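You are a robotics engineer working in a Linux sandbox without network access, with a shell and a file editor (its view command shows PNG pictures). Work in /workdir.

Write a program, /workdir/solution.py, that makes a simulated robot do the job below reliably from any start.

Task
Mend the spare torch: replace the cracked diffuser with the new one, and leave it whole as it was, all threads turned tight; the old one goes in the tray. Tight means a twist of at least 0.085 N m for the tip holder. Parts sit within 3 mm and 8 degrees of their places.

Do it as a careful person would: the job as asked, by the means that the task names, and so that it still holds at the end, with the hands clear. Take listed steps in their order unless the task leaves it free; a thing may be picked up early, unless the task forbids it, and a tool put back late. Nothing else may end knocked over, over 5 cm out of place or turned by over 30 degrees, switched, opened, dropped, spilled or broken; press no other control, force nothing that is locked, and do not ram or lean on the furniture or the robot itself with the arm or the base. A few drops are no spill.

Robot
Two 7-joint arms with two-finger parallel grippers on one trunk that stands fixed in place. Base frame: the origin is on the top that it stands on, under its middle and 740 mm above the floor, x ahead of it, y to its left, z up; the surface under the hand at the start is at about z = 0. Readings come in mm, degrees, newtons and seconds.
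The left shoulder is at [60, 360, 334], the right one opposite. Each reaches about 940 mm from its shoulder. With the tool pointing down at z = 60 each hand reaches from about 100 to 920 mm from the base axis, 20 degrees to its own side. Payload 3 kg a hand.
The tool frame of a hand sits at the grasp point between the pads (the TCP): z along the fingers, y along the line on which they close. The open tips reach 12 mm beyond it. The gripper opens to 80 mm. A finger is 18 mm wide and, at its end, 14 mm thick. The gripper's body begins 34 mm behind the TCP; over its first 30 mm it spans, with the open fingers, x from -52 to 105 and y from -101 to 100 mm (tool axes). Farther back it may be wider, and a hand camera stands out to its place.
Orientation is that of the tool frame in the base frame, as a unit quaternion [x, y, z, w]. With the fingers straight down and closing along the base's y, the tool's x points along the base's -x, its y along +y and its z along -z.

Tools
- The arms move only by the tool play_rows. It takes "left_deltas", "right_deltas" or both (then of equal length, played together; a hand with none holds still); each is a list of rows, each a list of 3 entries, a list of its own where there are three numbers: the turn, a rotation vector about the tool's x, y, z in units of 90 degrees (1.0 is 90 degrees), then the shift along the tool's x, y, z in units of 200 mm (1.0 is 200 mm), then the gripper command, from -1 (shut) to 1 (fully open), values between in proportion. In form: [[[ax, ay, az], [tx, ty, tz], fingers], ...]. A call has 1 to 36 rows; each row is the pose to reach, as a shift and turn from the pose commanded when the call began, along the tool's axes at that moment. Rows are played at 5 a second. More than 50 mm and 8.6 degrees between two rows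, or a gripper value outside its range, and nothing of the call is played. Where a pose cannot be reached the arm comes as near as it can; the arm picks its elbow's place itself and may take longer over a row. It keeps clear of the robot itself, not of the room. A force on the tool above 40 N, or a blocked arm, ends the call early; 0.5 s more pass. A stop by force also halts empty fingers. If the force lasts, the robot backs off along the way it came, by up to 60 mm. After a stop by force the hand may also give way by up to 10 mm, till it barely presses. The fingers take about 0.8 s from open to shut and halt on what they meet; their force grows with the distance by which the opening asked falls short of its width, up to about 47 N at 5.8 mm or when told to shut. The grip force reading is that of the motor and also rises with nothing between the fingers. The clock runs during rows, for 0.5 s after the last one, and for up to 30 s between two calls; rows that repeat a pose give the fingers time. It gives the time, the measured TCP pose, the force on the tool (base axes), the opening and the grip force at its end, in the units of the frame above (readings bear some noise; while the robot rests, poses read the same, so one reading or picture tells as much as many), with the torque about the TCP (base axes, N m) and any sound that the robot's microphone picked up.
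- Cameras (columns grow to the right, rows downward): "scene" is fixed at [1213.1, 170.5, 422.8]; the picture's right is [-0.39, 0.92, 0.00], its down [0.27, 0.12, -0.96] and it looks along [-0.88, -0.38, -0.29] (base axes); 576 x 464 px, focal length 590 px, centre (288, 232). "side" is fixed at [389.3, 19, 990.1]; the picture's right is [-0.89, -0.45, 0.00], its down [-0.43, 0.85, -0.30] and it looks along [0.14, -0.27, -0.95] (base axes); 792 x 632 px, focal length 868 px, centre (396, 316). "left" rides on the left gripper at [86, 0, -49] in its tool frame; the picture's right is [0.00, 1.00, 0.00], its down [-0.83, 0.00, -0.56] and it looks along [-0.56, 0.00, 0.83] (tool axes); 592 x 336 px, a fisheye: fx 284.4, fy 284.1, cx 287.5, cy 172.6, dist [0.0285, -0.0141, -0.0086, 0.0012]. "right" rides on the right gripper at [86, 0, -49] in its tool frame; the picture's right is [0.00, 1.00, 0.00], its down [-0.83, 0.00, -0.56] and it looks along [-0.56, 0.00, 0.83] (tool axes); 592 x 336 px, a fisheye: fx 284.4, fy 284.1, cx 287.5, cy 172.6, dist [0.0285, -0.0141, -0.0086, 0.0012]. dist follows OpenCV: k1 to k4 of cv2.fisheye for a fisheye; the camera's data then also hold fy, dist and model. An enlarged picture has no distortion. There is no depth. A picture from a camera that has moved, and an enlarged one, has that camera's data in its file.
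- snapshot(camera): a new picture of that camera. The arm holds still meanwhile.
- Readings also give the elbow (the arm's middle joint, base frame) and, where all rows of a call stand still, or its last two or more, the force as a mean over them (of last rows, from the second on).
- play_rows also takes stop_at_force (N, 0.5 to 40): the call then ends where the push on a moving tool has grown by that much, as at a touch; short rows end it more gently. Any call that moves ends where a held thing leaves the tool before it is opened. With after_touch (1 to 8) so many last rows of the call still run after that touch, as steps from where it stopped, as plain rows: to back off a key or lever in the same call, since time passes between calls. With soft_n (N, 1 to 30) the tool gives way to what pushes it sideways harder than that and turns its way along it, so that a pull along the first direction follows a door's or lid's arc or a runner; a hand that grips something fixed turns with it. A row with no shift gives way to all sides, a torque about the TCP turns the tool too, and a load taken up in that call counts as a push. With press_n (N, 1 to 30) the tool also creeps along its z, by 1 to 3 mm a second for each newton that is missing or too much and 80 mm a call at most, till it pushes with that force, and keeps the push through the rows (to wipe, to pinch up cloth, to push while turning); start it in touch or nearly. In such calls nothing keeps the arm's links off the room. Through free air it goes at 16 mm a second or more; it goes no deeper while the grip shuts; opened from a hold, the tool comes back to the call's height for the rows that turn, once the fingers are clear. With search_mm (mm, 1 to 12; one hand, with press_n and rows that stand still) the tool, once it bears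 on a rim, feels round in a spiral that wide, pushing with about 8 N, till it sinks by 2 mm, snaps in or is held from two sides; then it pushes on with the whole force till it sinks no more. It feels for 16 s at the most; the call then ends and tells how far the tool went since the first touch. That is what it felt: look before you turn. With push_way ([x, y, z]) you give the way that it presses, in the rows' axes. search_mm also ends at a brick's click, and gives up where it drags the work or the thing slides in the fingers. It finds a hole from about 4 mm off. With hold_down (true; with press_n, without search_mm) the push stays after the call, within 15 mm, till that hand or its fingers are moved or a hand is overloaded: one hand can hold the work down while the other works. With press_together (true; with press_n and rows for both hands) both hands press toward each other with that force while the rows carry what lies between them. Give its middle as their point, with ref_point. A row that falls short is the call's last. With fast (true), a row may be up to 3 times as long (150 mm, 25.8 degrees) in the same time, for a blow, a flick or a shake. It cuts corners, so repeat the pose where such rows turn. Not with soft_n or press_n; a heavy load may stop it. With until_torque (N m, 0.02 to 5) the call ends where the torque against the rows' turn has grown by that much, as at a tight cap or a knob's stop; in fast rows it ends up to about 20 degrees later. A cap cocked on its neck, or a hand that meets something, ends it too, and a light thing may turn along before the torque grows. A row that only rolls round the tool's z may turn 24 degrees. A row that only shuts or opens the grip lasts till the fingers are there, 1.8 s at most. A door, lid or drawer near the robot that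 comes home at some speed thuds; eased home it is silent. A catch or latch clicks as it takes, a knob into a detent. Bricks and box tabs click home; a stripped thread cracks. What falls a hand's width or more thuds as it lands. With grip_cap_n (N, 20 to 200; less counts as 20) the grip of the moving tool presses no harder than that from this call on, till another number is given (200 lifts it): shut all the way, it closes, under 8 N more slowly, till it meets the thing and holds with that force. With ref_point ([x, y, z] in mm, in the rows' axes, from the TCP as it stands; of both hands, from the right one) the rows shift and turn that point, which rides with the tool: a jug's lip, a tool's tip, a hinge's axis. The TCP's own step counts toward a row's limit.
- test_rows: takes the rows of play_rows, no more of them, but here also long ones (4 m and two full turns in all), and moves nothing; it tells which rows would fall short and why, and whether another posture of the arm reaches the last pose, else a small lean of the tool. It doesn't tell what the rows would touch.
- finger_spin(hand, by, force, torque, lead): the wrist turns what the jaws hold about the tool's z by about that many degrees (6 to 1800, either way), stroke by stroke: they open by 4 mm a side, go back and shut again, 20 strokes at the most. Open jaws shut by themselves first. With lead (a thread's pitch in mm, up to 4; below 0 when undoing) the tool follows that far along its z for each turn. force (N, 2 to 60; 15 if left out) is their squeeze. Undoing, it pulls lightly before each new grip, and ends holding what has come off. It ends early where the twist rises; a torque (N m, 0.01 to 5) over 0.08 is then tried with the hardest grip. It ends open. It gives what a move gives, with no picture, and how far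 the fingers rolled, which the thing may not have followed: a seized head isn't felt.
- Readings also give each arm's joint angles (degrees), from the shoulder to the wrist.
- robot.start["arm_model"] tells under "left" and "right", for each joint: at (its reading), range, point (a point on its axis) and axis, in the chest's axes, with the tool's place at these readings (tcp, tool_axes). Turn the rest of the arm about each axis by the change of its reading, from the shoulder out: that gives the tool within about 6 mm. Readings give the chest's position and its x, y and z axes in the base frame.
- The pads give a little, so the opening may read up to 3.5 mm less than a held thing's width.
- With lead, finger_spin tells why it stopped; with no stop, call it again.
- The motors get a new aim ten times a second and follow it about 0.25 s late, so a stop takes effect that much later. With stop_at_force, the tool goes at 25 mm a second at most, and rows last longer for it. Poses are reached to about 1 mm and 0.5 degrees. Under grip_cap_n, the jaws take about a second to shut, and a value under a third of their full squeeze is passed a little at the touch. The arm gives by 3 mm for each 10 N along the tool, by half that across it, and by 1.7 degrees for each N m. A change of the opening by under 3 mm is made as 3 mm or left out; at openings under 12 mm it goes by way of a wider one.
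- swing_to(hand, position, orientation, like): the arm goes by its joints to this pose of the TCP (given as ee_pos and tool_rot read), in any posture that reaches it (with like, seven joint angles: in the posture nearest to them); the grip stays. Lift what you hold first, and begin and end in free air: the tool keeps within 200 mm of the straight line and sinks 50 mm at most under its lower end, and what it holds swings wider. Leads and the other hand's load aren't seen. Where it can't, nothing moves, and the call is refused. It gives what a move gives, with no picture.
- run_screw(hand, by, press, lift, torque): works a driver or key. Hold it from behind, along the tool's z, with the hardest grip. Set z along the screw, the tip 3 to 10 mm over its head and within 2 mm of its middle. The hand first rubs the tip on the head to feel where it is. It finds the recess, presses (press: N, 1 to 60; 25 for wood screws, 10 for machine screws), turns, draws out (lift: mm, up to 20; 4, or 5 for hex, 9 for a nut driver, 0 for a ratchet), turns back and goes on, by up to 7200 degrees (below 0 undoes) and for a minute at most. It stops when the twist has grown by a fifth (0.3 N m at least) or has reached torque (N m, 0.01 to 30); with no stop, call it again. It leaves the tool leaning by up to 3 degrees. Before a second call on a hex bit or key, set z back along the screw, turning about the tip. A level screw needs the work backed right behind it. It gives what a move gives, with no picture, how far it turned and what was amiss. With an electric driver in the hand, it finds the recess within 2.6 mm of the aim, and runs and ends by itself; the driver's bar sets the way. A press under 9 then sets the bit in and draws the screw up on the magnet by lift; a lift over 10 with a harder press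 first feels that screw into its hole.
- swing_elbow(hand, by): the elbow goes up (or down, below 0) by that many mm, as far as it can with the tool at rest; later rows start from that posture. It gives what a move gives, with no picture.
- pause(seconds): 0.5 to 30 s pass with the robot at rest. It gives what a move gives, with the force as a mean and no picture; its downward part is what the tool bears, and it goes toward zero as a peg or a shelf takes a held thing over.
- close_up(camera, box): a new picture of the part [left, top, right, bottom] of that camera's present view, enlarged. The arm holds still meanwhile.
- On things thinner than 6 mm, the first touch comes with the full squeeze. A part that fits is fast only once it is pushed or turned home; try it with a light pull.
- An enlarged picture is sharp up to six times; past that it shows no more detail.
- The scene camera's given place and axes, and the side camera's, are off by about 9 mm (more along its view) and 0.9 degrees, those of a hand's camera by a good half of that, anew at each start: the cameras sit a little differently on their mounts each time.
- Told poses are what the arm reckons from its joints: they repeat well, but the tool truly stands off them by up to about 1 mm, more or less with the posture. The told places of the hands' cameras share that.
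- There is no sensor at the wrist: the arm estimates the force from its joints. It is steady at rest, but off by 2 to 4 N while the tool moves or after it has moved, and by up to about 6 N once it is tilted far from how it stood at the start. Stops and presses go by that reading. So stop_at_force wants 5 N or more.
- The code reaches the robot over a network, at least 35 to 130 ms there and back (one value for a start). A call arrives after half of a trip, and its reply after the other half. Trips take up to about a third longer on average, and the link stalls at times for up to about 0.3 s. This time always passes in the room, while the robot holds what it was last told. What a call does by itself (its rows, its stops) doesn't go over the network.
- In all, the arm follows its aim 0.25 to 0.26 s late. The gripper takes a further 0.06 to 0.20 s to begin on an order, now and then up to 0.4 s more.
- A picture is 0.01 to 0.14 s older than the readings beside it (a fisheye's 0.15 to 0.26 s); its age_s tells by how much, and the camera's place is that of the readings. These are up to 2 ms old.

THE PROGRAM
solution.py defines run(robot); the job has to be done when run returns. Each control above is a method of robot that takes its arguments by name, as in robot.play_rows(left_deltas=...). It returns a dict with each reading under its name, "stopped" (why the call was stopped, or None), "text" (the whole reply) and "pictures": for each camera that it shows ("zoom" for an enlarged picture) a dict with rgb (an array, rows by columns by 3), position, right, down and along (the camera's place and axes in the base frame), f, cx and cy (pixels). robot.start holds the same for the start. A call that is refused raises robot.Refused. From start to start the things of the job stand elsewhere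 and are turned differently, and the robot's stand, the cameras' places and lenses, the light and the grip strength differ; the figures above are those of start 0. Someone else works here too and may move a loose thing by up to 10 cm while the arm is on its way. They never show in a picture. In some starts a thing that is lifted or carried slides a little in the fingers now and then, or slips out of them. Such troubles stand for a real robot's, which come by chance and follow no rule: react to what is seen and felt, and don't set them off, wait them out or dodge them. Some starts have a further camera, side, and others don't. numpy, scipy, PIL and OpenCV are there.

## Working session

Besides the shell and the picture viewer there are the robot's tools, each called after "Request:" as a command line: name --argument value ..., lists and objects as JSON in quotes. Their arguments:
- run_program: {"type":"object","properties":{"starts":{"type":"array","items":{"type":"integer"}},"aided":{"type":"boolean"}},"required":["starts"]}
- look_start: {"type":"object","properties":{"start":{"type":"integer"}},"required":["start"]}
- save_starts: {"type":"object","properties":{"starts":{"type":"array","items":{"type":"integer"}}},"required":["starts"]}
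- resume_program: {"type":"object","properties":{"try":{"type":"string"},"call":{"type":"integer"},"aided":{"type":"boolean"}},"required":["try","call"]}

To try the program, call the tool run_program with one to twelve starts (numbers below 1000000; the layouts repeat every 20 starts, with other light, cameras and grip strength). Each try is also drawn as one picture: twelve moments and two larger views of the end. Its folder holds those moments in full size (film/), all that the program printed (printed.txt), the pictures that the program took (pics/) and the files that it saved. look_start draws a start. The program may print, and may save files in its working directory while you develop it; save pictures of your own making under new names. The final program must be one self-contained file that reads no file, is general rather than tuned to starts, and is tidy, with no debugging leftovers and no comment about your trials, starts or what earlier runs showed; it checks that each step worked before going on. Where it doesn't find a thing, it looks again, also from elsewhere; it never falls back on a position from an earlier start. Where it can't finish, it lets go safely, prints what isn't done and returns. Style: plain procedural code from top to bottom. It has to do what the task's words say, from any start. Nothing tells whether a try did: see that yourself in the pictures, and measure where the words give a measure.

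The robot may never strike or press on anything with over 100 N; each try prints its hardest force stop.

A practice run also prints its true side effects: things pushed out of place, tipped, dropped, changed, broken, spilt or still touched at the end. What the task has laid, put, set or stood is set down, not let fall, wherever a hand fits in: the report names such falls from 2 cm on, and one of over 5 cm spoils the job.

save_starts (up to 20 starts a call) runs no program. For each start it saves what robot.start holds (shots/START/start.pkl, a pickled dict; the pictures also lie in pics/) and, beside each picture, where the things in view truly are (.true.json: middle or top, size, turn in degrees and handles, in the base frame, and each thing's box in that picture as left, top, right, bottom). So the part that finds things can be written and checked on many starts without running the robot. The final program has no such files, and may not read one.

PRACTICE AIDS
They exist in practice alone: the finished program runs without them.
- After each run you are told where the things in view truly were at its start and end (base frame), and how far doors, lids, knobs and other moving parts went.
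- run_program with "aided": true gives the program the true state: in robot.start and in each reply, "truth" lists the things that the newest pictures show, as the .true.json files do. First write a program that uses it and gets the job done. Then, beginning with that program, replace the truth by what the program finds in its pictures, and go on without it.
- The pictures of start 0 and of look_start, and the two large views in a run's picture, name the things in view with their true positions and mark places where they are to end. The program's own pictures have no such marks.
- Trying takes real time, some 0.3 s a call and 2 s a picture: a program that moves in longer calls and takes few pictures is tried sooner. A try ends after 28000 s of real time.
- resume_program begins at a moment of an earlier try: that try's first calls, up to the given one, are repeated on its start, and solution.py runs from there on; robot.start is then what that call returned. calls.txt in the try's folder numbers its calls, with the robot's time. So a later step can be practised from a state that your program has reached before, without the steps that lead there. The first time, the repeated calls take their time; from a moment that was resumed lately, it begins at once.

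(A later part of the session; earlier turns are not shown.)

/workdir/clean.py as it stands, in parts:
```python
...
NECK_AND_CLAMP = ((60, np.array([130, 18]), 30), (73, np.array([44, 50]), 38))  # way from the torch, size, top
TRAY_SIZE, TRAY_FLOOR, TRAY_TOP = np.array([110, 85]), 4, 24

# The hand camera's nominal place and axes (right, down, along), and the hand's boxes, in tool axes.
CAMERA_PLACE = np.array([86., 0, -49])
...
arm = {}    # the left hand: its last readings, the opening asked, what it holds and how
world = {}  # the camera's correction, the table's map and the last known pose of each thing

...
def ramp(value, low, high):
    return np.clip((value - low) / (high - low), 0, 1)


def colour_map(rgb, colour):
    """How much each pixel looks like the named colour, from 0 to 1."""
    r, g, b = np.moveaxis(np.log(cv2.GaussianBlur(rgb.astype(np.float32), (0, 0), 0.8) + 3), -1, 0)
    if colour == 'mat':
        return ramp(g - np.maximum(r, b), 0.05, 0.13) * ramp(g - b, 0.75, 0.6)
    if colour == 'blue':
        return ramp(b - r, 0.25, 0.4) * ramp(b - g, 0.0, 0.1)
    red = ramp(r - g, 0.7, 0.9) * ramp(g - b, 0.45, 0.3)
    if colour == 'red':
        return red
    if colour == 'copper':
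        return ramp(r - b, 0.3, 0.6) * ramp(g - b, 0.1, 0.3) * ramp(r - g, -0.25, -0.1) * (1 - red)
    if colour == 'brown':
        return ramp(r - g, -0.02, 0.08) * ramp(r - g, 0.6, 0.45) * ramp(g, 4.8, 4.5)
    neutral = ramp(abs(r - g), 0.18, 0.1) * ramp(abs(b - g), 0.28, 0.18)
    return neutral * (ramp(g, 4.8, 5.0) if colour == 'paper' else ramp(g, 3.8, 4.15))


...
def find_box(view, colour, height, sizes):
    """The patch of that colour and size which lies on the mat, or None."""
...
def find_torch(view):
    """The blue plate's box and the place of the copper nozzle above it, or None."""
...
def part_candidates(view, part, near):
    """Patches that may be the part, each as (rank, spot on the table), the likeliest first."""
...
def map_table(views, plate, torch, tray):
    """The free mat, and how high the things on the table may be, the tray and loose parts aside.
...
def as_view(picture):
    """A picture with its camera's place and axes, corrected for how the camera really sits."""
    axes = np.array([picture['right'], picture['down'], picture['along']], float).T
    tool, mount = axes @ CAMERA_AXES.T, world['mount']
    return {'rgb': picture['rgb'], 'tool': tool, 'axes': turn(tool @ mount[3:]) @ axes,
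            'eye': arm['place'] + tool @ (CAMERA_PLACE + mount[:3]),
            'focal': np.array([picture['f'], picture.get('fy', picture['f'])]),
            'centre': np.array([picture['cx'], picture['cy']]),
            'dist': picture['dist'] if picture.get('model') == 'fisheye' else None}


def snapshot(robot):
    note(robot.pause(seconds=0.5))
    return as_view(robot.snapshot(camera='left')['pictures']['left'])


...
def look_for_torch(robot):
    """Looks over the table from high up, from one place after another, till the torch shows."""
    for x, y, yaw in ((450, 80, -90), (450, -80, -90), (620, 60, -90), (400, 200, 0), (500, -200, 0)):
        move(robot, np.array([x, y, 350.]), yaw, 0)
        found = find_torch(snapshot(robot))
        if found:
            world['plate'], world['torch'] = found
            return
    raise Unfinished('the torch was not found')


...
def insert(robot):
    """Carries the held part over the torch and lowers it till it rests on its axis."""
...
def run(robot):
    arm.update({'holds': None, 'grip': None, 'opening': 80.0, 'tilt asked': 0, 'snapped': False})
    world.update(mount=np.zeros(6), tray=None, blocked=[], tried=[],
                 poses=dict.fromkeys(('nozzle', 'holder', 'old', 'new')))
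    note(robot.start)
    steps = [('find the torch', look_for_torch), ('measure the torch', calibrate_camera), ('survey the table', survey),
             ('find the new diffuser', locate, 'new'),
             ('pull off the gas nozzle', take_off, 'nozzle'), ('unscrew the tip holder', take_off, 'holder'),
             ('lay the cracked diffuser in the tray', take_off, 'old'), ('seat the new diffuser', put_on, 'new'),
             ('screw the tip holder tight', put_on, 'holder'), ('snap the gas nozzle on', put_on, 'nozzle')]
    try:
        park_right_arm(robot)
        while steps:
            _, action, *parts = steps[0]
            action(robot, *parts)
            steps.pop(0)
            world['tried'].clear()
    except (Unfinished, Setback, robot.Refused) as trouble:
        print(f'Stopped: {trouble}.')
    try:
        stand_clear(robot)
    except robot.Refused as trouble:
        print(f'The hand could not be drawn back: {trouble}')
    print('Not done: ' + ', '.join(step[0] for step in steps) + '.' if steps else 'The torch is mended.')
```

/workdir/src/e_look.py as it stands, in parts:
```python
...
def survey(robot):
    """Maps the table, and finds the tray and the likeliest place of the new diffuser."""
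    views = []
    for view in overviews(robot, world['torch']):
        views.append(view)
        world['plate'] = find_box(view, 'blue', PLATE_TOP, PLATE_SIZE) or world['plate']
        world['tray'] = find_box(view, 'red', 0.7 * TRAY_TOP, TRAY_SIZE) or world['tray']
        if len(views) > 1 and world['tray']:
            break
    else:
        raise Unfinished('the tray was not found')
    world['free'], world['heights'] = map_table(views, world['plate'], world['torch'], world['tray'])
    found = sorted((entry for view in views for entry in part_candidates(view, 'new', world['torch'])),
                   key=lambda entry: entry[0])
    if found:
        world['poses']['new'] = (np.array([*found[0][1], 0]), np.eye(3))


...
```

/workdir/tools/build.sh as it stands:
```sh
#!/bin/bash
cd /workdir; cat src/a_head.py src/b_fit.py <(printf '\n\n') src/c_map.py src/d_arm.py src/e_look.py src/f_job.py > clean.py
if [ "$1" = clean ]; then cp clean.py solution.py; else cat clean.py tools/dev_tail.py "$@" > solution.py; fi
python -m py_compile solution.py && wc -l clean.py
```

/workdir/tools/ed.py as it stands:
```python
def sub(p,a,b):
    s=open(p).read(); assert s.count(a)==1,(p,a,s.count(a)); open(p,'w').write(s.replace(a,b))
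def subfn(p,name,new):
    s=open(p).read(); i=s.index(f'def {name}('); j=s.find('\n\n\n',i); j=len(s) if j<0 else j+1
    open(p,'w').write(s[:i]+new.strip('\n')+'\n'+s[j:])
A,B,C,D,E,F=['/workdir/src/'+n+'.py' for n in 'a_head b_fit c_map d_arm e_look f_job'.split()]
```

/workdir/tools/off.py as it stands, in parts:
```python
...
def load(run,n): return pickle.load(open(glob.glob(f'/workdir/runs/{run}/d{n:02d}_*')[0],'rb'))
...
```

View /tmp/a.png

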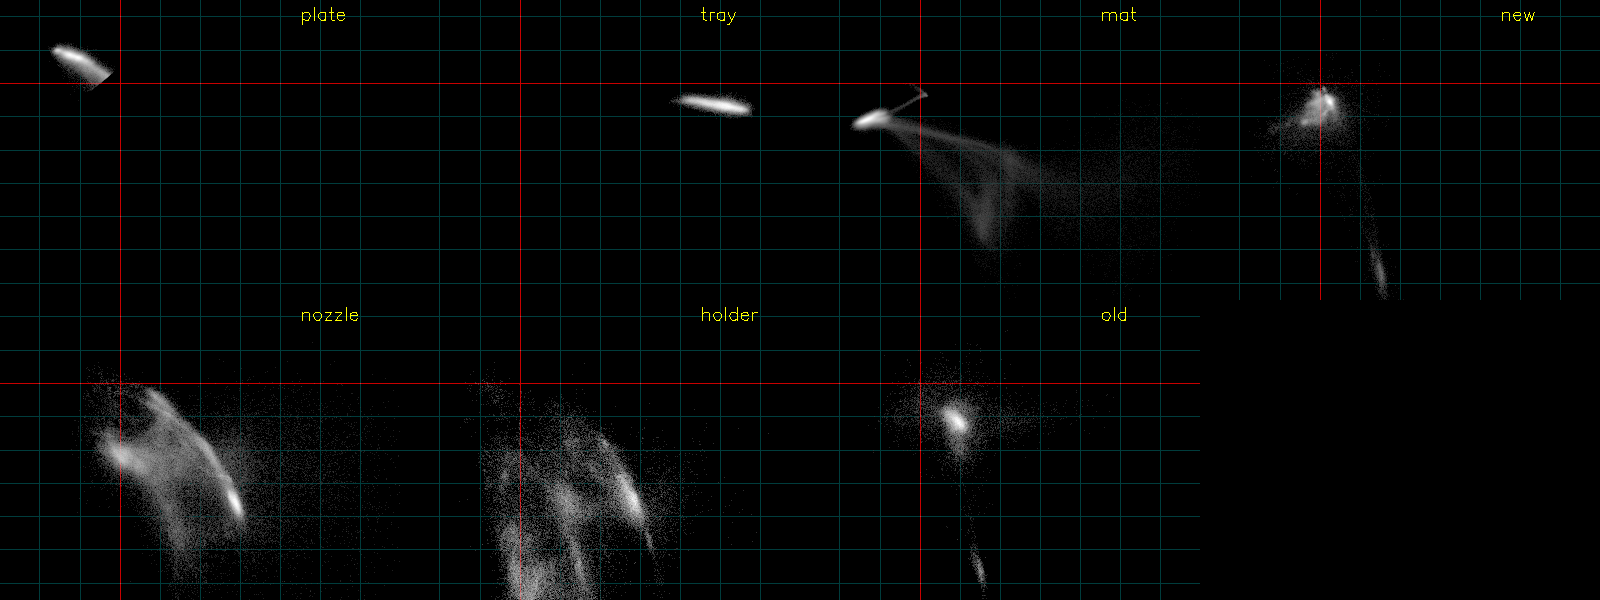

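```bash
cd /workdir; cp clean.py /tmp/clean_old.py; cat > /tmp/e.py <<'E'
exec(open('tools/ed.py').read())
sub(A,"TRAY_SIZE, TRAY_FLOOR, TRAY_TOP = np.array([110, 85]), 4, 24\n","TRAY_SIZE, TRAY_FLOOR, TRAY_TOP = np.array([110, 85]), 4, 24\nMAT_COLOUR = np.array([70., 91., 72.])\n")
sub(A,"world = {}  # the camera's correction, the table's map","world = {}  # the camera's corrections, the table's map")
sub(B,'''def colour_map(rgb, colour):
    """How much each pixel looks like the named colour, from 0 to 1."""
    r, g, b = np.moveaxis(np.log(cv2.GaussianBlur(rgb.astype(np.float32), (0, 0), 0.8) + 3), -1, 0)
''','''def log_colours(rgb):
    return np.moveaxis(np.log(cv2.GaussianBlur(rgb.astype(np.float32), (0, 0), 0.8) + 3), -1, 0)


def white_balance(rgb):
    """The gains that give the green mat in this picture its plain colour, whatever the light."""
    r, g, b = log_colours(rgb)
    green = rgb[(2 * g - r - b > 0.27) & (g > r + 0.05) & (g > 3.5)]
    return MAT_COLOUR / np.median(green, 0) if len(green) > 10000 else np.ones(3)


def colour_map(rgb, colour):
    """How much each pixel looks like the named colour, from 0 to 1."""
    r, g, b = log_colours(rgb)
''')
sub(B,"ramp(b - r, 0.25, 0.4) * ramp(b - g, 0.0, 0.1)","ramp(b - r, 0.14, 0.28) * ramp(b - g, -0.03, 0.07)")
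sub(D,'''    """A picture with its camera's place and axes, corrected for how the camera really sits."""
''','''    """A picture in balanced colours with its camera's place and axes, corrected for how the camera really sits."""
    rgb = np.minimum(picture['rgb'] * world['balance'] + 0.5, 255).astype(np.uint8)
''')
sub(D,"return {'rgb': picture['rgb'], 'tool'","return {'rgb': rgb, 'tool'")
sub(E,"""        found = find_torch(snapshot(robot))
""","""        world['balance'] *= white_balance(snapshot(robot)['rgb'])
        found = find_torch(snapshot(robot))
""")
sub(F,"world.update(mount=np.zeros(6), tray=None,","world.update(mount=np.zeros(6), balance=np.ones(3), tray=None,")
E
python /tmp/e.py; sed -i 's/world.update(mount=np.zeros(6), tray/world.update(mount=np.zeros(6), balance=np.ones(3), tray/' tools/x_*.py; tools/build.sh
cat > tools/reg_wide.py <<'E'
import sys,pickle,glob,os,json; sys.path.insert(0,'/workdir'); sys.path.insert(0,'/tmp')
import clean as S, clean_old as O, numpy as np, cv2
from multiprocessing import Pool
np.set_printoptions(precision=1,suppress=True,linewidth=200)
runs={}
for d in sorted(glob.glob('runs/0*_start*')):
    if os.path.exists(d+'/f001_wide.pkl') and 14<=int(d[5:8])<=33: runs[int(d.split('start')[1])]=d
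def bal(v,G): return {**v,'rgb':np.minimum(v['rgb']*G+0.5,255).astype(np.uint8)}
def job(s):
    d=runs[s]; T={t['name']:t for t in json.load(open(f'shots/{s%20}/pics/000_scene.true.json'))['things']}
    for c in ('left','right','side'):
        if os.path.exists(f'shots/{s%20}/pics/000_{c}.true.json'): T.update({t['name']:t for t in json.load(open(f'shots/{s%20}/pics/000_{c}.true.json'))['things']})
    torch=np.array(T['gas nozzle']['centre'][:2]); vs=[pickle.load(open(f,'rb')) for f in sorted(glob.glob(d+'/f*_wide.pkl'))[:3]]
    G=S.white_balance(vs[0]['rgb']); vs=[bal(v,G) for v in vs]
    out=f'{s:3d} G {G*100} '
    f=S.find_torch(vs[0]); out+='NONE' if f is None else f'torch {f[1]-torch} plate {f[0][2]} '
    pl=[S.find_box(v,'blue',10,S.PLATE_SIZE) for v in vs[1:]]; tr=[S.find_box(v,'red',17,S.TRAY_SIZE) for v in vs[1:]]
    out+=' | '+' '.join('None' if p is None else f'{p[0]-torch}{p[2]}' for p in pl)+' | '+' '.join('None' if p is None else f'{p[0]-torch}' for p in tr)
    c=sorted((e for v in vs[1:] for e in S.part_candidates(v,'new',torch)),key=lambda e:e[0]); out+=f" | new {c[0][1]-T['diffuser']['centre'][:2]}"
    P=[p for p in pl if p][-1]; t=[p for p in tr if p][-1]
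    free,h=S.map_table(vs[1:],P,torch,t)
    im=np.dstack([free*60,np.clip(h,0,255),np.clip(h*6,0,255)]).astype(np.uint8)[::-1,::-1]; im=cv2.resize(im,None,fx=0.5,fy=0.5,interpolation=cv2.INTER_AREA); cv2.putText(im,str(s),(3,14),0,0.5,(255,255,255))
    return out,im
with Pool(6) as p: R=p.map(job,sorted(runs))
for o,_ in R: print(o)
ims=[i for _,i in R]
while len(ims)%7: ims.append(0*ims[0])
cv2.imwrite('/tmp/a.png',np.vstack([np.hstack(ims[i:i+7]) for i in range(0,len(ims),7)]))
E
python tools/reg_wide.py
```

```text
1239 clean.py
  0 G [88.6 91.9 93.5] torch [-9.  4.] plate [168.  82.]  | [54.  3.][166.  78.] [55.  1.][168.  78.] | [228.  51.] [230.  43.] | new [-3.1 -1. ]
  1 G [100.   98.9  98.6] torch [-11.   2.] plate [168.  78.]  | [54.  5.][166.  78.] [56.  3.][166.  78.] | [229.  52.] [230.  43.] | new [-3.1 -2. ]
  2 G [ 97.2 101.1 104.3] torch [-1.  0.] plate [168.  78.]  | [53.  3.][168.  78.] [54.  1.][166.  78.] | [227.  51.] [228.  44.] | new [-1.3 -3.2]
  3 G [111.1 111.  107.5] torch [11.  6.] plate [164.  78.]  | [54.  4.][166.  80.] [55.  1.][168.  78.] | [228.  52.] [229.  44.] | new [-1.2 -4.4]
  4 G [112.9 108.3 104.3] torch [3. 4.] plate [166.  80.]  | [52.  3.][166.  78.] [54.  1.][166.  78.] | [227.  51.] [229.  46.] | new [-4.2 -2.8]
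  5 G [111.1 108.3 105.9] torch [-5.  8.] plate [167.   79.1]  | [54.   3.6][167.   79.2] [56.  2.][166.  76.] | [229.  51.] [230.  42.] | new [-1.  -1.3]
  6 G [102.9 101.1 100. ] torch [-3.  6.] plate [163.1  76.7]  | [54.  4.][166.  80.] [55.  3.][168.  78.] | [229.  52.] [230.  47.] | new [-0.2 -0.5]
  7 G [102.9 102.2 104.3] torch [3. 4.] plate [168.  78.]  | [54.  4.][166.  80.] [56.  2.][166.  76.] | [229.  51.] [230.  44.] | new [-1.2 -4.1]
  8 G [84.3 84.3 81.8] torch [-1. -6.] plate [166.  76.]  | [53.  3.][164.  78.] [54.  2.][166.  76.] | [229.  51.] [230.  47.] | new [ 0.6 -2.9]
  9 G [118.6 116.7 118. ] torch [-3.  4.] plate [164.  78.]  | [53.  3.][168.  78.] [54.  2.][166.  76.] | [228.  52.] [228.  44.] | new [-0.9 -1.1]
 10 G [101.4 100.   98.6] torch [1. 4.] plate [162.  76.]  | [53.  5.][168.  78.] [55.  3.][168.  78.] | [229.  52.] [230.  47.] | new [-1.7 -1. ]
 11 G [100.  101.1  97.3] torch [1. 4.] plate [164.  76.]  | [54.  3.][166.  78.] [56.  3.][166.  78.] | [229.  51.] [230.  44.] | new [-1.7 -1.5]
 12 G [116.7 119.7 122. ] torch [-1. -6.] plate [168.  80.]  | [54.  4.][166.  80.] [55.  3.][168.  78.] | [228.  52.] [230.  47.] | new [-2.1 -2.8]
 13 G [95.9 95.8 91.1] torch [-3.  4.] plate [168.  80.]  | [54.  3.][166.  78.] [56.  1.][166.  78.] | [229.  52.] [230.  41.] | new [ 1.6 -0.3]
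 14 G [92.1 95.8 98.6] torch [-1.  4.] plate [166.  78.]  | [54.  4.][166.  80.] [54.  1.][166.  78.] | [229.  52.] [230.  46.] | new [-1.9 -3.2]
 15 G [ 98.6 100.  104.3] torch [  7. -16.] plate [170.  84.]  | [54.  4.][166.  80.] [55.  3.][168.  78.] | [228.  51.] [230.  50.] | new [-2.  -3.2]
 16 G [98.6 97.8 97.3] torch [-3.  4.] plate [166.  78.]  | [54.  3.][166.  78.] [54.  1.][166.  78.] | [229.  51.] [230.  44.] | new [-1.6 -4.8]
 17 G [ 97.2 100.  101.4] torch [-3. 12.] plate [166.  78.]  | [54.  3.][166.  78.] [54.  1.][166.  78.] | [229.  51.] [230.  41.] | new [-3.5 -2.2]
 18 G [95.9 96.8 96. ] torch [-3. -4.] plate [166.  82.]  | [53.  3.][168.  78.] [54.  2.][166.  76.] | [229.  51.] [230.  49.] | new [ 3.8 -0.1]
 19 G [104.5 107.1 107.5] torch [-7. -2.] plate [162.  76.]  | [54.  5.][166.  78.] [56.  2.][166.  76.] | [229.  51.] [230.  49.] | new [-3.4 -4.3]
 20 G [85.4 84.3 82.8] torch [-5. -4.] plate [166.  78.]  | [53.  3.][168.  78.] [56.  1.][166.  78.] | [229.  50.] [230.  49.] | new [-3.3 -1.5]
 23 G [101.4 105.8 105.9] torch [ 3. -4.] plate [166.  78.]  | [54.  3.][166.  78.] [54.  2.][166.  76.] | [229.  50.] [230.  47.] | new [-2.2 -5.3]
 30 G [93.3 96.8 98.6] torch [-1. -4.] plate [168.  80.]  | [54.  4.][166.  80.] [56.  3.][166.  78.] | [229.  52.] [230.  47.] | new [-0.7 -1.2]
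 32 G [112.9 109.6 107.5] torch [-3. 10.] plate [160.  76.]  | [54.  3.][166.  78.] [55.  2.][168.  76.] | [229.  51.] [230.  47.] | new [-2.2 -3.1]
 33 G [95.9 96.8 97.3] torch [1. 4.] plate [168.  78.]  | [54.  3.][166.  78.] [56.  2.][166.  76.] | [229.  51.] [230.  44.] | new [ 1.9 -0.4]
 34 G [90.9 91.9 92.3] torch [1. 0.] plate [168.  80.]  | [54.  3.][166.  78.] [55.  1.][168.  78.] | [229.  51.] [230.  43.] | new [-1.8 -3.8]
 35 G [95.9 93.8 92.3] torch [-9.  2.] plate [164.  78.]  | [54.  3.][166.  78.] [55.  1.][168.  78.] | [229.  50.] [230.  47.] | new [-2.7 -3.5]
 36 G [106.1 103.4 101.4] torch [ 3. -2.] plate [164.  78.]  | [52.  3.][166.  78.] [54.  1.][166.  78.] | [228.  51.] [230.  49.] | new [-2.1 -5.3]
 37 G [94.6 96.8 96. ] torch [5. 0.] plate [166.  78.]  | [54.  3.][166.  78.] [56.  2.][166.  76.] | [229.  51.] [230.  45.] | new [-2.9 -1.6]
 38 G [89.7 86.7 84.7] torch [-7.  2.] plate [168.  82.]  | [54.   4.3][166.9  78.6] [55.  2.][168.  76.] | [229.   52.1] [230.1  43.8] | new [3.6 0.8]
 39 G [101.4 105.8 112.5] torch [ 1. -2.] plate [167.1  78.8]  | [52. -1.][166.  78.] [56. -1.][166.  78.] | [226.  50.] [231.  49.] | new [-4.3 -6.5]
 40 G [ 95.9  97.8 100. ] torch [ 5. -4.] plate [166.  80.]  | [53.  3.][168.  78.] [55.  3.][168.  78.] | [229.  51.] [230.  49.] | new [-3.5 -1.3]
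 41 G [ 98.6 100.  101.4] torch [ 5. -6.] plate [166.  80.]  | [53.  3.][168.  78.] [55.  2.][168.  76.] | [228.  51.] [230.  48.] | new [-3.7 -2.7]
 42 G [90.9 92.9 93.5] torch [-1. -2.] plate [168.2  79.7]  | [54.  3.][166.  78.] [55.  1.][168.  78.] | [229.  51.] [230.  44.] | new [-0.9 -2.6]
 43 G [86.4 87.5 86.7] torch [-1.  6.] plate [162.  76.]  | [54.  4.][166.  80.] [54.  1.][166.  78.] | [229.  52.] [229.  45.] | new [-1.6 -6.3]
```

View /tmp/a.png

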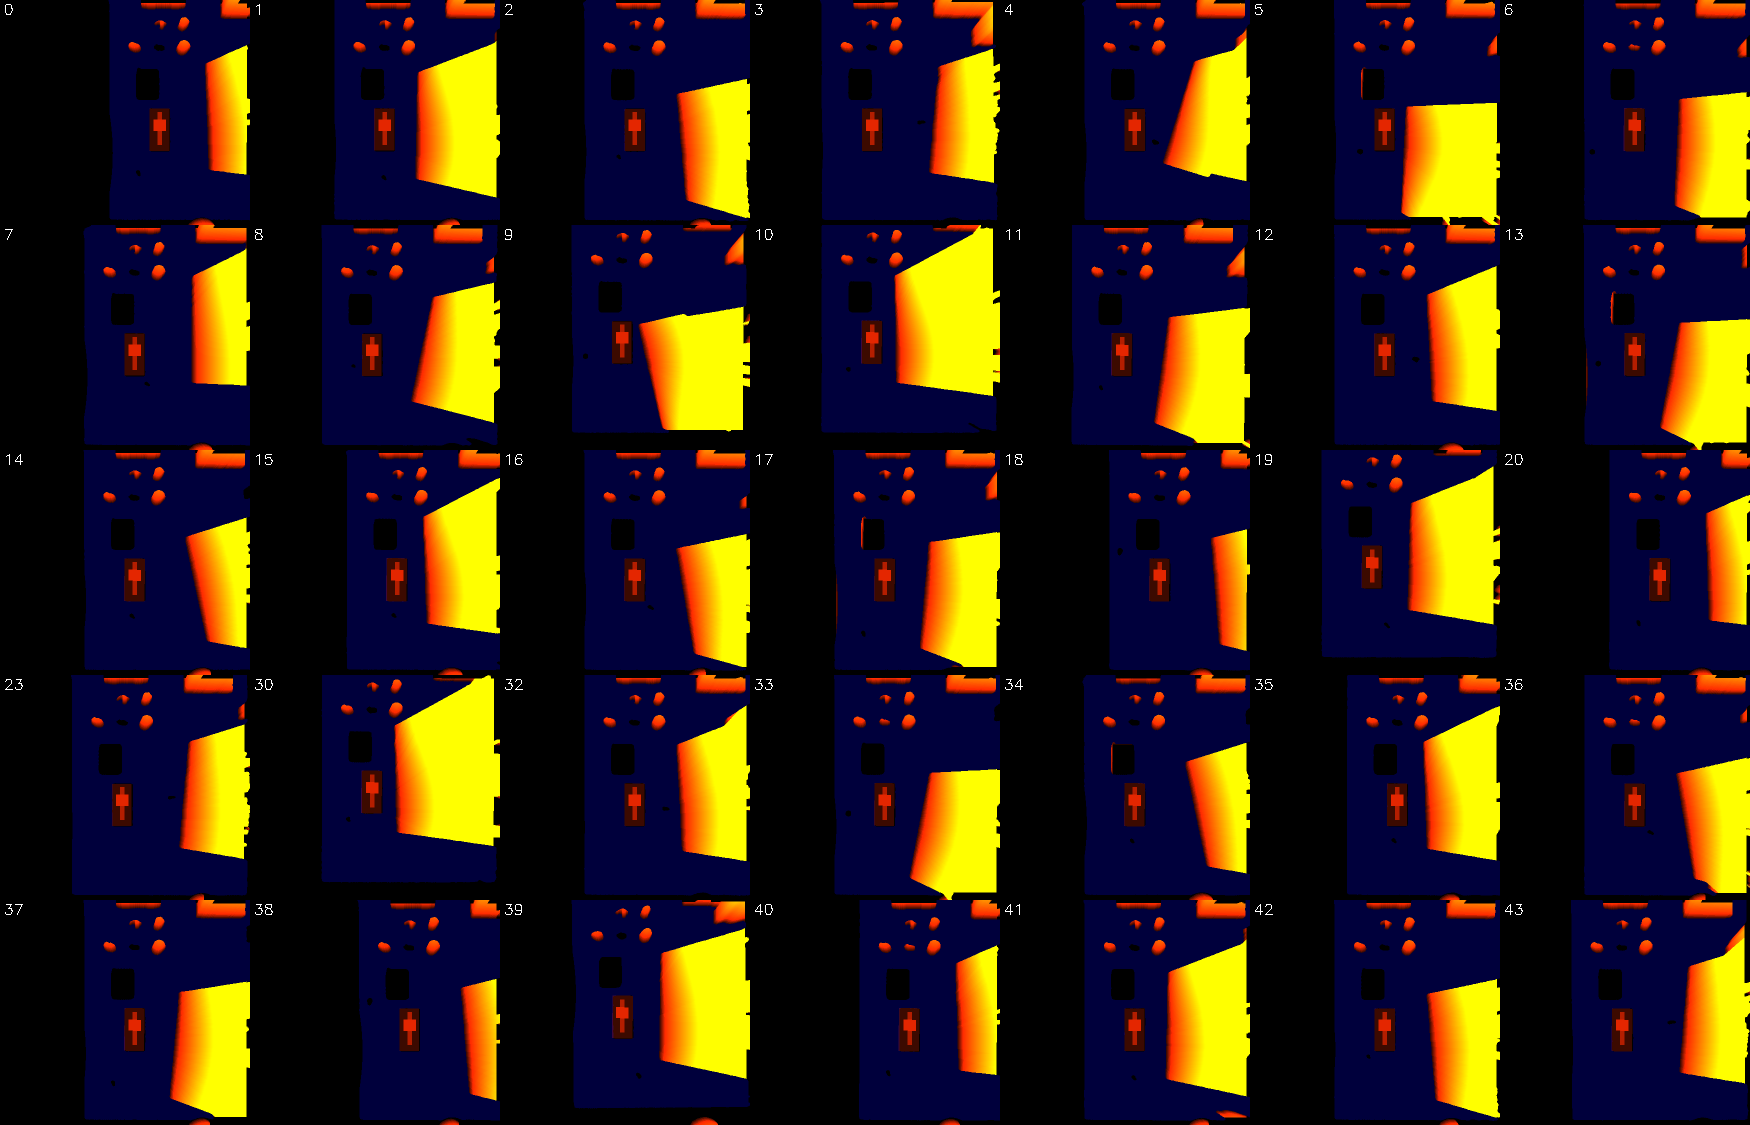

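```bash
cd /workdir; cat > /tmp/e.py <<'E'
exec(open('tools/ed.py').read())
sub(E,"world['tray'] = find_box(view, 'red', 0.7 * TRAY_TOP, TRAY_SIZE) or world['tray']","world['tray'] = world['tray'] or find_box(view, 'red', 0.7 * TRAY_TOP, TRAY_SIZE)")
E
python /tmp/e.py; tools/build.sh; cat > tools/grain.py <<'E'
import sys,pickle,glob; import numpy as np, cv2
np.set_printoptions(precision=2,suppress=True,linewidth=200)
R=[]
for d in sorted(glob.glob('shots/*'),key=lambda d:int(d[6:])):
    st=pickle.load(open(d+'/start.pkl','rb')); p=st['pictures']['left']; im=p['rgb'].astype(np.float32)
    g=im[60:200,360:500,1]; n=(g-cv2.GaussianBlur(g,(0,0),2)).std()/g.mean()*100
    y=im.mean(2); a=cv2.GaussianBlur(y,(0,0),0.6); b=cv2.GaussianBlur(y,(0,0),3)
    gr=lambda x:np.hypot(cv2.Sobel(x,cv2.CV_32F,1,0),cv2.Sobel(x,cv2.CV_32F,0,1))
    A,B=gr(a),gr(b); m=B>np.percentile(B,97); sh=np.percentile(A[m],90)/np.percentile(B[m],90)
    R.append([int(d[6:]),n,sh,p['f'],*st['left_ee_pos'],*st['right_ee_pos']])
R=np.array(R)
for k,n in ((1,'noise'),(2,'sharp'),(3,'f'),(4,'lx'),(5,'ly'),(6,'lz'),(7,'rx'),(8,'ry'),(9,'rz')):
    i=np.argsort(R[:,k]); print(n,R[i[:5],0].astype(int),R[i[:5],k],'|',np.median(R[:,k]).round(2),'|',R[i[-5:],0].astype(int),R[i[-5:],k])
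E
python tools/grain.py
```

```text
1239 clean.py
noise [1118 1060 1098 1032 1003] [0.85 0.89 0.9  0.92 0.92] | 1.55 | [1131 1021    3 1115 1012] [2.98 3.01 3.21 3.22 3.26]
sharp [1114 1078 1057 1098 1106] [2.15 2.25 2.32 2.34 2.35] | 2.81 | [1004 1066   15 1094 1109] [3.3  3.3  3.33 3.36 3.4 ]
f [0 1 2 3 4] [284.4 284.4 284.4 284.4 284.4] | 284.4 | [1134 1135 1136 1137 1138] [284.4 284.4 284.4 284.4 284.4]
lx [1109 1032 1012 1021 1095] [461.8 478.8 478.8 479.6 479.7] | 566.15 | [  14 1134    2 1123 1104] [670.7 671.9 673.9 674.  674.1]
ly [1060 1138 1058 1118 1078] [-14.8  13.   18.3  20.2  23.7] | 154.5 | [1049 1050 1088 1069 1010] [266.7 268.7 281.8 287.9 304. ]
lz [1002 1130 1075 1098 1116] [314.  315.5 316.2 316.4 316.4] | 360.45 | [1059    1 1042 1064 1070] [416.1 416.3 417.9 420.8 422.7]
rx [1000 1060 1080 1078 1015] [366.4 380.  401.2 403.  409.1] | 524.6 | [1029 1049 1070 1009 1030] [628.2 628.4 632.5 647.5 654.7]
ry [1072 1055 1136 1044 1060] [-446.1 -430.5 -421.7 -419.5 -417.7] | -315.25 | [1011 1049 1051    9 1108] [-224.8 -215.4 -215.4 -206.2 -189.9]
rz [1029 1050 1114 1012 1045] [312.7 312.9 313.8 314.2 316.1] | 361.6 | [  15 1079 1063 1061 1056] [418.8 420.4 422.  422.2 422.7]
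```

Request:
run_program --starts '[39,1026,1079,1023,1094,1126,1129,1128,1012,1114,1078,1060]'

```text
start 39: the program ran to its end; ended at 577 s after 217 calls; force stops 0; side effects: none; picture: runs/041_start39/film.png
truly, at the start (base frame, mm): diffuser middle [304.0, -95.0, 12.0], turned -133.0 degrees; tip holder middle [475.0, -40.0, 116.0], turned -180.0 degrees; gas nozzle middle [475.0, -40.0, 96.0], turned -180.0 degrees; scrap tray top [705.0, 10.0, 4.0], turned -180.0 degrees; leaflet middle [569.0, -282.0, 133.0], turned 178.0 degrees; tray middle [705.0, 10.0, 12.0], turned -180.0 degrees
truly, at the end (base frame, mm): diffuser middle [475.0, -40.0, 84.0], turned -134.0 degrees; tip holder middle [475.0, -40.0, 116.0], turned 155.0 degrees; gas nozzle middle [474.0, -40.0, 97.0], turned -179.0 degrees; cracked diffuser middle [705.0, 10.0, 16.0], turned 180.0 degrees; scrap tray top [705.0, 10.0, 4.0], turned -180.0 degrees; leaflet middle [569.0, -282.0, 133.0], turned 178.0 degrees; tray middle [705.0, 10.0, 12.0], turned -180.0 degrees
The torch is mended.

start 1026: the program ran to its end; ended at 600 s after 217 calls; force stops 0; side effects: none; picture: runs/041_start1026/film.png
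truly, at the start (base frame, mm): diffuser middle [392.0, 80.0, 12.0], turned -175.0 degrees; tip holder middle [425.0, -90.0, 116.0], turned -180.0 degrees; gas nozzle middle [425.0, -90.0, 96.0], turned -180.0 degrees; scrap tray top [655.0, -40.0, 4.0], turned -180.0 degrees; leaflet middle [387.0, -353.0, 133.0], turned 177.0 degrees; tray middle [655.0, -40.0, 12.0], turned -180.0 degrees; ladybird middle [799.0, 6.0, 10.0], turned -100.0 degrees
truly, at the end (base frame, mm): diffuser middle [425.0, -90.0, 84.0], turned -175.0 degrees; tip holder middle [425.0, -90.0, 116.0], turned -24.0 degrees; gas nozzle middle [425.0, -89.0, 97.0], turned -179.0 degrees; cracked diffuser middle [654.0, -40.0, 16.0], turned 180.0 degrees; scrap tray top [655.0, -40.0, 4.0], turned 180.0 degrees; leaflet middle [387.0, -353.0, 133.0], turned 177.0 degrees; tray middle [655.0, -40.0, 12.0], turned 180.0 degrees
The torch is mended.

start 1079: the program ran to its end; ended at 330 s after 137 calls; force stops 0; side effects: gas nozzle on the floor; picture: runs/041_start1079/film.png
truly, at the start (base frame, mm): diffuser middle [304.0, -95.0, 12.0], turned -133.0 degrees; tip holder middle [475.0, -40.0, 116.0], turned -180.0 degrees; gas nozzle middle [475.0, -40.0, 96.0], turned -180.0 degrees; scrap tray top [705.0, 10.0, 4.0], turned -180.0 degrees; leaflet middle [569.0, -282.0, 133.0], turned 178.0 degrees; tray middle [705.0, 10.0, 12.0], turned -180.0 degrees
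truly, at the end (base frame, mm): diffuser middle [304.0, -95.0, 12.0], turned -133.0 degrees; tip holder middle [475.0, -40.0, 116.0], turned -180.0 degrees; gas nozzle middle [628.0, 597.0, -727.0], turned 175.0 degrees; cracked diffuser middle [475.0, -40.0, 84.0], turned -180.0 degrees; scrap tray top [705.0, 10.0, 4.0], turned -180.0 degrees; leaflet middle [569.0, -282.0, 133.0], turned 178.0 degrees; tray middle [705.0, 10.0, 12.0], turned -180.0 degrees
Setback: the gas nozzle slipped out of the fingers.
Stopped: the gas nozzle was not found.
Not done: pull off the gas nozzle, unscrew the tip holder, lay the cracked diffuser in the tray, seat the new diffuser, screw the tip holder tight, snap the gas nozzle on.

start 1023: the program ran to its end; ended at 554 s after 222 calls; force stops 0; side effects: none; picture: runs/041_start1023/film.png
truly, at the start (base frame, mm): diffuser middle [509.0, -228.0, 12.0], turned 17.0 degrees; tip holder middle [425.0, -40.0, 116.0], turned -180.0 degrees; gas nozzle middle [425.0, -40.0, 96.0], turned -180.0 degrees; scrap tray top [655.0, 10.0, 4.0], turned -180.0 degrees; leaflet middle [511.0, -379.0, 133.0], turned 175.0 degrees; tray middle [655.0, 10.0, 12.0], turned -180.0 degrees; ladybird middle [799.0, 57.0, 10.0], turned -100.0 degrees; mouse middle [802.0, -39.0, 11.0], turned -95.0 degrees; napkin ring middle [890.0, 62.0, 10.0], turned -180.0 degrees
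truly, at the end (base frame, mm): diffuser middle [425.0, -39.0, 84.0], turned 17.0 degrees; tip holder middle [425.0, -40.0, 116.0], turned 154.0 degrees; gas nozzle middle [425.0, -40.0, 96.0], turned -180.0 degrees; cracked diffuser middle [654.0, 11.0, 16.0], turned 180.0 degrees; scrap tray top [655.0, 10.0, 4.0], turned -180.0 degrees; tray middle [655.0, 10.0, 12.0], turned -180.0 degrees; leaflet middle [511.0, -379.0, 133.0], turned 175.0 degrees
The torch is mended.

start 1094: the program ran to its end; ended at 589 s after 220 calls; force stops 0; side effects: none; picture: runs/041_start1094/film.png
truly, at the start (base frame, mm): diffuser middle [338.0, -78.0, 12.0], turned -106.0 degrees; tip holder middle [425.0, -90.0, 116.0], turned -180.0 degrees; gas nozzle middle [425.0, -90.0, 96.0], turned -180.0 degrees; scrap tray top [655.0, -40.0, 4.0], turned -180.0 degrees; leaflet middle [463.0, -426.0, 133.0], turned -168.0 degrees; tray middle [655.0, -40.0, 12.0], turned -180.0 degrees; wax tin middle [800.0, -180.0, 10.0], turned 180.0 degrees
truly, at the end (base frame, mm): diffuser middle [425.0, -90.0, 84.0], turned -152.0 degrees; tip holder middle [425.0, -90.0, 116.0], turned 140.0 degrees; gas nozzle middle [425.0, -91.0, 96.0], turned 180.0 degrees; cracked diffuser middle [653.0, -36.0, 16.0], turned 180.0 degrees; scrap tray top [655.0, -40.0, 4.0], turned -180.0 degrees; tray middle [655.0, -40.0, 12.0], turned -180.0 degrees; leaflet middle [463.0, -426.0, 133.0], turned -168.0 degrees
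The torch is mended.

start 1126: the program ran to its end; ended at 581 s after 233 calls; force stops 0; side effects: none; picture: runs/041_start1126/film.png
truly, at the start (base frame, mm): diffuser middle [392.0, 81.0, 12.0], turned -175.0 degrees; tip holder middle [425.0, -90.0, 116.0], turned -180.0 degrees; gas nozzle middle [425.0, -90.0, 96.0], turned -180.0 degrees; scrap tray top [655.0, -40.0, 4.0], turned -180.0 degrees; leaflet middle [387.0, -353.0, 133.0], turned 177.0 degrees; ladybird middle [799.0, 7.0, 10.0], turned -100.0 degrees; tray middle [655.0, -40.0, 12.0], turned -180.0 degrees; wax tin middle [800.0, -180.0, 10.0], turned -180.0 degrees
truly, at the end (base frame, mm): diffuser middle [425.0, -90.0, 84.0], turned -176.0 degrees; tip holder middle [425.0, -90.0, 116.0], turned 154.0 degrees; gas nozzle middle [424.0, -90.0, 96.0], turned 166.0 degrees; cracked diffuser middle [655.0, -40.0, 16.0], turned 180.0 degrees; scrap tray top [655.0, -40.0, 4.0], turned -180.0 degrees; leaflet middle [387.0, -353.0, 133.0], turned 177.0 degrees; tray middle [655.0, -40.0, 12.0], turned -180.0 degrees
The torch is mended.

start 1129: the program ran to its end; ended at 566 s after 221 calls; force stops 0; side effects: none; picture: runs/041_start1129/film.png
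truly, at the start (base frame, mm): diffuser middle [474.0, 109.0, 12.0], turned -81.0 degrees; tip holder middle [475.0, -40.0, 116.0], turned -180.0 degrees; gas nozzle middle [475.0, -40.0, 96.0], turned -180.0 degrees; scrap tray top [705.0, 10.0, 4.0], turned -180.0 degrees; leaflet middle [418.0, -243.0, 133.0], turned -167.0 degrees; tray middle [705.0, 10.0, 12.0], turned -180.0 degrees
truly, at the end (base frame, mm): diffuser middle [476.0, -40.0, 84.0], turned -97.0 degrees; tip holder middle [475.0, -40.0, 116.0], turned -26.0 degrees; gas nozzle middle [475.0, -41.0, 96.0], turned 180.0 degrees; cracked diffuser middle [704.0, 11.0, 16.0], turned -180.0 degrees; scrap tray top [705.0, 10.0, 4.0], turned 180.0 degrees; leaflet middle [418.0, -243.0, 133.0], turned -167.0 degrees; tray middle [705.0, 10.0, 12.0], turned 180.0 degrees
The torch is mended.

start 1128: the program ran to its end; ended at 558 s after 221 calls; force stops 0; side effects: none; picture: runs/041_start1128/film.png
truly, at the start (base frame, mm): diffuser middle [436.0, 35.0, 12.0], turned 149.0 degrees; tip holder middle [425.0, -40.0, 116.0], turned -180.0 degrees; gas nozzle middle [425.0, -40.0, 96.0], turned -180.0 degrees; scrap tray top [655.0, 10.0, 4.0], turned -180.0 degrees; leaflet middle [483.0, -330.0, 133.0], turned 168.0 degrees; tray middle [655.0, 10.0, 12.0], turned -180.0 degrees
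truly, at the end (base frame, mm): diffuser middle [425.0, -40.0, 84.0], turned 147.0 degrees; tip holder middle [425.0, -40.0, 116.0], turned 154.0 degrees; gas nozzle middle [425.0, -41.0, 96.0], turned -180.0 degrees; cracked diffuser middle [655.0, 10.0, 16.0], turned -180.0 degrees; scrap tray top [655.0, 10.0, 4.0], turned -180.0 degrees; leaflet middle [483.0, -330.0, 133.0], turned 168.0 degrees; tray middle [655.0, 10.0, 12.0], turned -180.0 degrees
The torch is mended.

start 1012: the program ran to its end; ended at 576 s after 216 calls; force stops 0; side effects: none; picture: runs/041_start1012/film.png
truly, at the start (base frame, mm): diffuser middle [465.0, -208.0, 12.0], turned -171.0 degrees; tip holder middle [425.0, -90.0, 116.0], turned -180.0 degrees; gas nozzle middle [425.0, -90.0, 96.0], turned -180.0 degrees; scrap tray top [655.0, -40.0, 4.0], turned -180.0 degrees; leaflet middle [512.0, -363.0, 133.0], turned -177.0 degrees; wax tin middle [800.0, -180.0, 10.0], turned 180.0 degrees; tray middle [655.0, -40.0, 12.0], turned -180.0 degrees
truly, at the end (base frame, mm): diffuser middle [425.0, -89.0, 84.0], turned -157.0 degrees; tip holder middle [425.0, -90.0, 116.0], turned 158.0 degrees; gas nozzle middle [426.0, -89.0, 97.0], turned 179.0 degrees; cracked diffuser middle [654.0, -40.0, 16.0], turned -180.0 degrees; scrap tray top [655.0, -40.0, 4.0], turned -180.0 degrees; leaflet middle [512.0, -363.0, 133.0], turned -177.0 degrees; tray middle [655.0, -40.0, 12.0], turned -180.0 degrees
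The torch is mended.

start 1114: the program ran to its end; ended at 587 s after 224 calls; force stops 0; side effects: none; picture: runs/041_start1114/film.png
truly, at the start (base frame, mm): diffuser middle [338.0, -78.0, 12.0], turned -106.0 degrees; tip holder middle [425.0, -90.0, 116.0], turned -180.0 degrees; gas nozzle middle [425.0, -90.0, 96.0], turned -180.0 degrees; scrap tray top [655.0, -40.0, 4.0], turned -180.0 degrees; leaflet middle [463.0, -426.0, 133.0], turned -168.0 degrees; tray middle [655.0, -40.0, 12.0], turned -180.0 degrees; ladybird middle [799.0, 7.0, 10.0], turned -100.0 degrees; napkin ring middle [890.0, 12.0, 10.0], turned -180.0 degrees; mouse middle [802.0, -89.0, 11.0], turned -95.0 degrees; turtle middle [891.0, -89.0, 10.0], turned -80.0 degrees; wax tin middle [800.0, -180.0, 10.0], turned -180.0 degrees
truly, at the end (base frame, mm): diffuser middle [424.0, -90.0, 84.0], turned -151.0 degrees; tip holder middle [425.0, -90.0, 116.0], turned -25.0 degrees; gas nozzle middle [424.0, -91.0, 97.0], turned -179.0 degrees; cracked diffuser middle [654.0, -40.0, 16.0], turned 180.0 degrees; scrap tray top [655.0, -40.0, 4.0], turned -180.0 degrees; tray middle [655.0, -40.0, 12.0], turned -180.0 degrees; leaflet middle [463.0, -426.0, 133.0], turned -168.0 degrees
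The torch is mended.

start 1078: the program ran to its end; ended at 572 s after 224 calls; force stops 0; side effects: none; picture: runs/041_start1078/film.png
truly, at the start (base frame, mm): diffuser middle [585.0, -30.0, 12.0], turned 171.0 degrees; tip holder middle [425.0, -190.0, 116.0], turned -180.0 degrees; gas nozzle middle [425.0, -190.0, 96.0], turned -180.0 degrees; scrap tray top [655.0, -140.0, 4.0], turned -180.0 degrees; tray middle [655.0, -140.0, 12.0], turned -180.0 degrees; leaflet middle [444.0, -506.0, 133.0], turned -176.0 degrees; ladybird middle [799.0, -93.0, 10.0], turned -100.0 degrees; napkin ring middle [890.0, -88.0, 10.0], turned -180.0 degrees; mouse middle [802.0, -189.0, 11.0], turned -95.0 degrees; turtle middle [891.0, -189.0, 10.0], turned -80.0 degrees
truly, at the end (base frame, mm): diffuser middle [425.0, -190.0, 84.0], turned 171.0 degrees; tip holder middle [425.0, -190.0, 116.0], turned 154.0 degrees; gas nozzle middle [425.0, -190.0, 96.0], turned -180.0 degrees; cracked diffuser middle [654.0, -138.0, 16.0], turned -164.0 degrees; scrap tray top [655.0, -140.0, 4.0], turned -180.0 degrees; tray middle [655.0, -140.0, 12.0], turned -180.0 degrees; leaflet middle [444.0, -506.0, 133.0], turned -176.0 degrees
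The torch is mended.

start 1060: the program ran to its end; ended at 616 s after 246 calls; force stops 0; side effects: none; picture: runs/041_start1060/film.png
truly, at the start (base frame, mm): diffuser middle [311.0, -105.0, 12.0], turned 180.0 degrees; tip holder middle [425.0, -190.0, 116.0], turned -180.0 degrees; gas nozzle middle [425.0, -190.0, 96.0], turned -180.0 degrees; scrap tray top [655.0, -140.0, 4.0], turned -180.0 degrees; leaflet middle [535.0, -474.0, 133.0], turned -178.0 degrees; tray middle [655.0, -140.0, 12.0], turned -180.0 degrees
truly, at the end (base frame, mm): diffuser middle [425.0, -190.0, 84.0], turned 175.0 degrees; tip holder middle [425.0, -190.0, 116.0], turned 156.0 degrees; gas nozzle middle [425.0, -191.0, 96.0], turned 180.0 degrees; cracked diffuser middle [653.0, -139.0, 16.0], turned -180.0 degrees; scrap tray top [655.0, -140.0, 4.0], turned -180.0 degrees; leaflet middle [535.0, -474.0, 133.0], turned -178.0 degrees; tray middle [655.0, -140.0, 12.0], turned -180.0 degrees
Setback: the new diffuser is no longer where it was.
The torch is mended.
```

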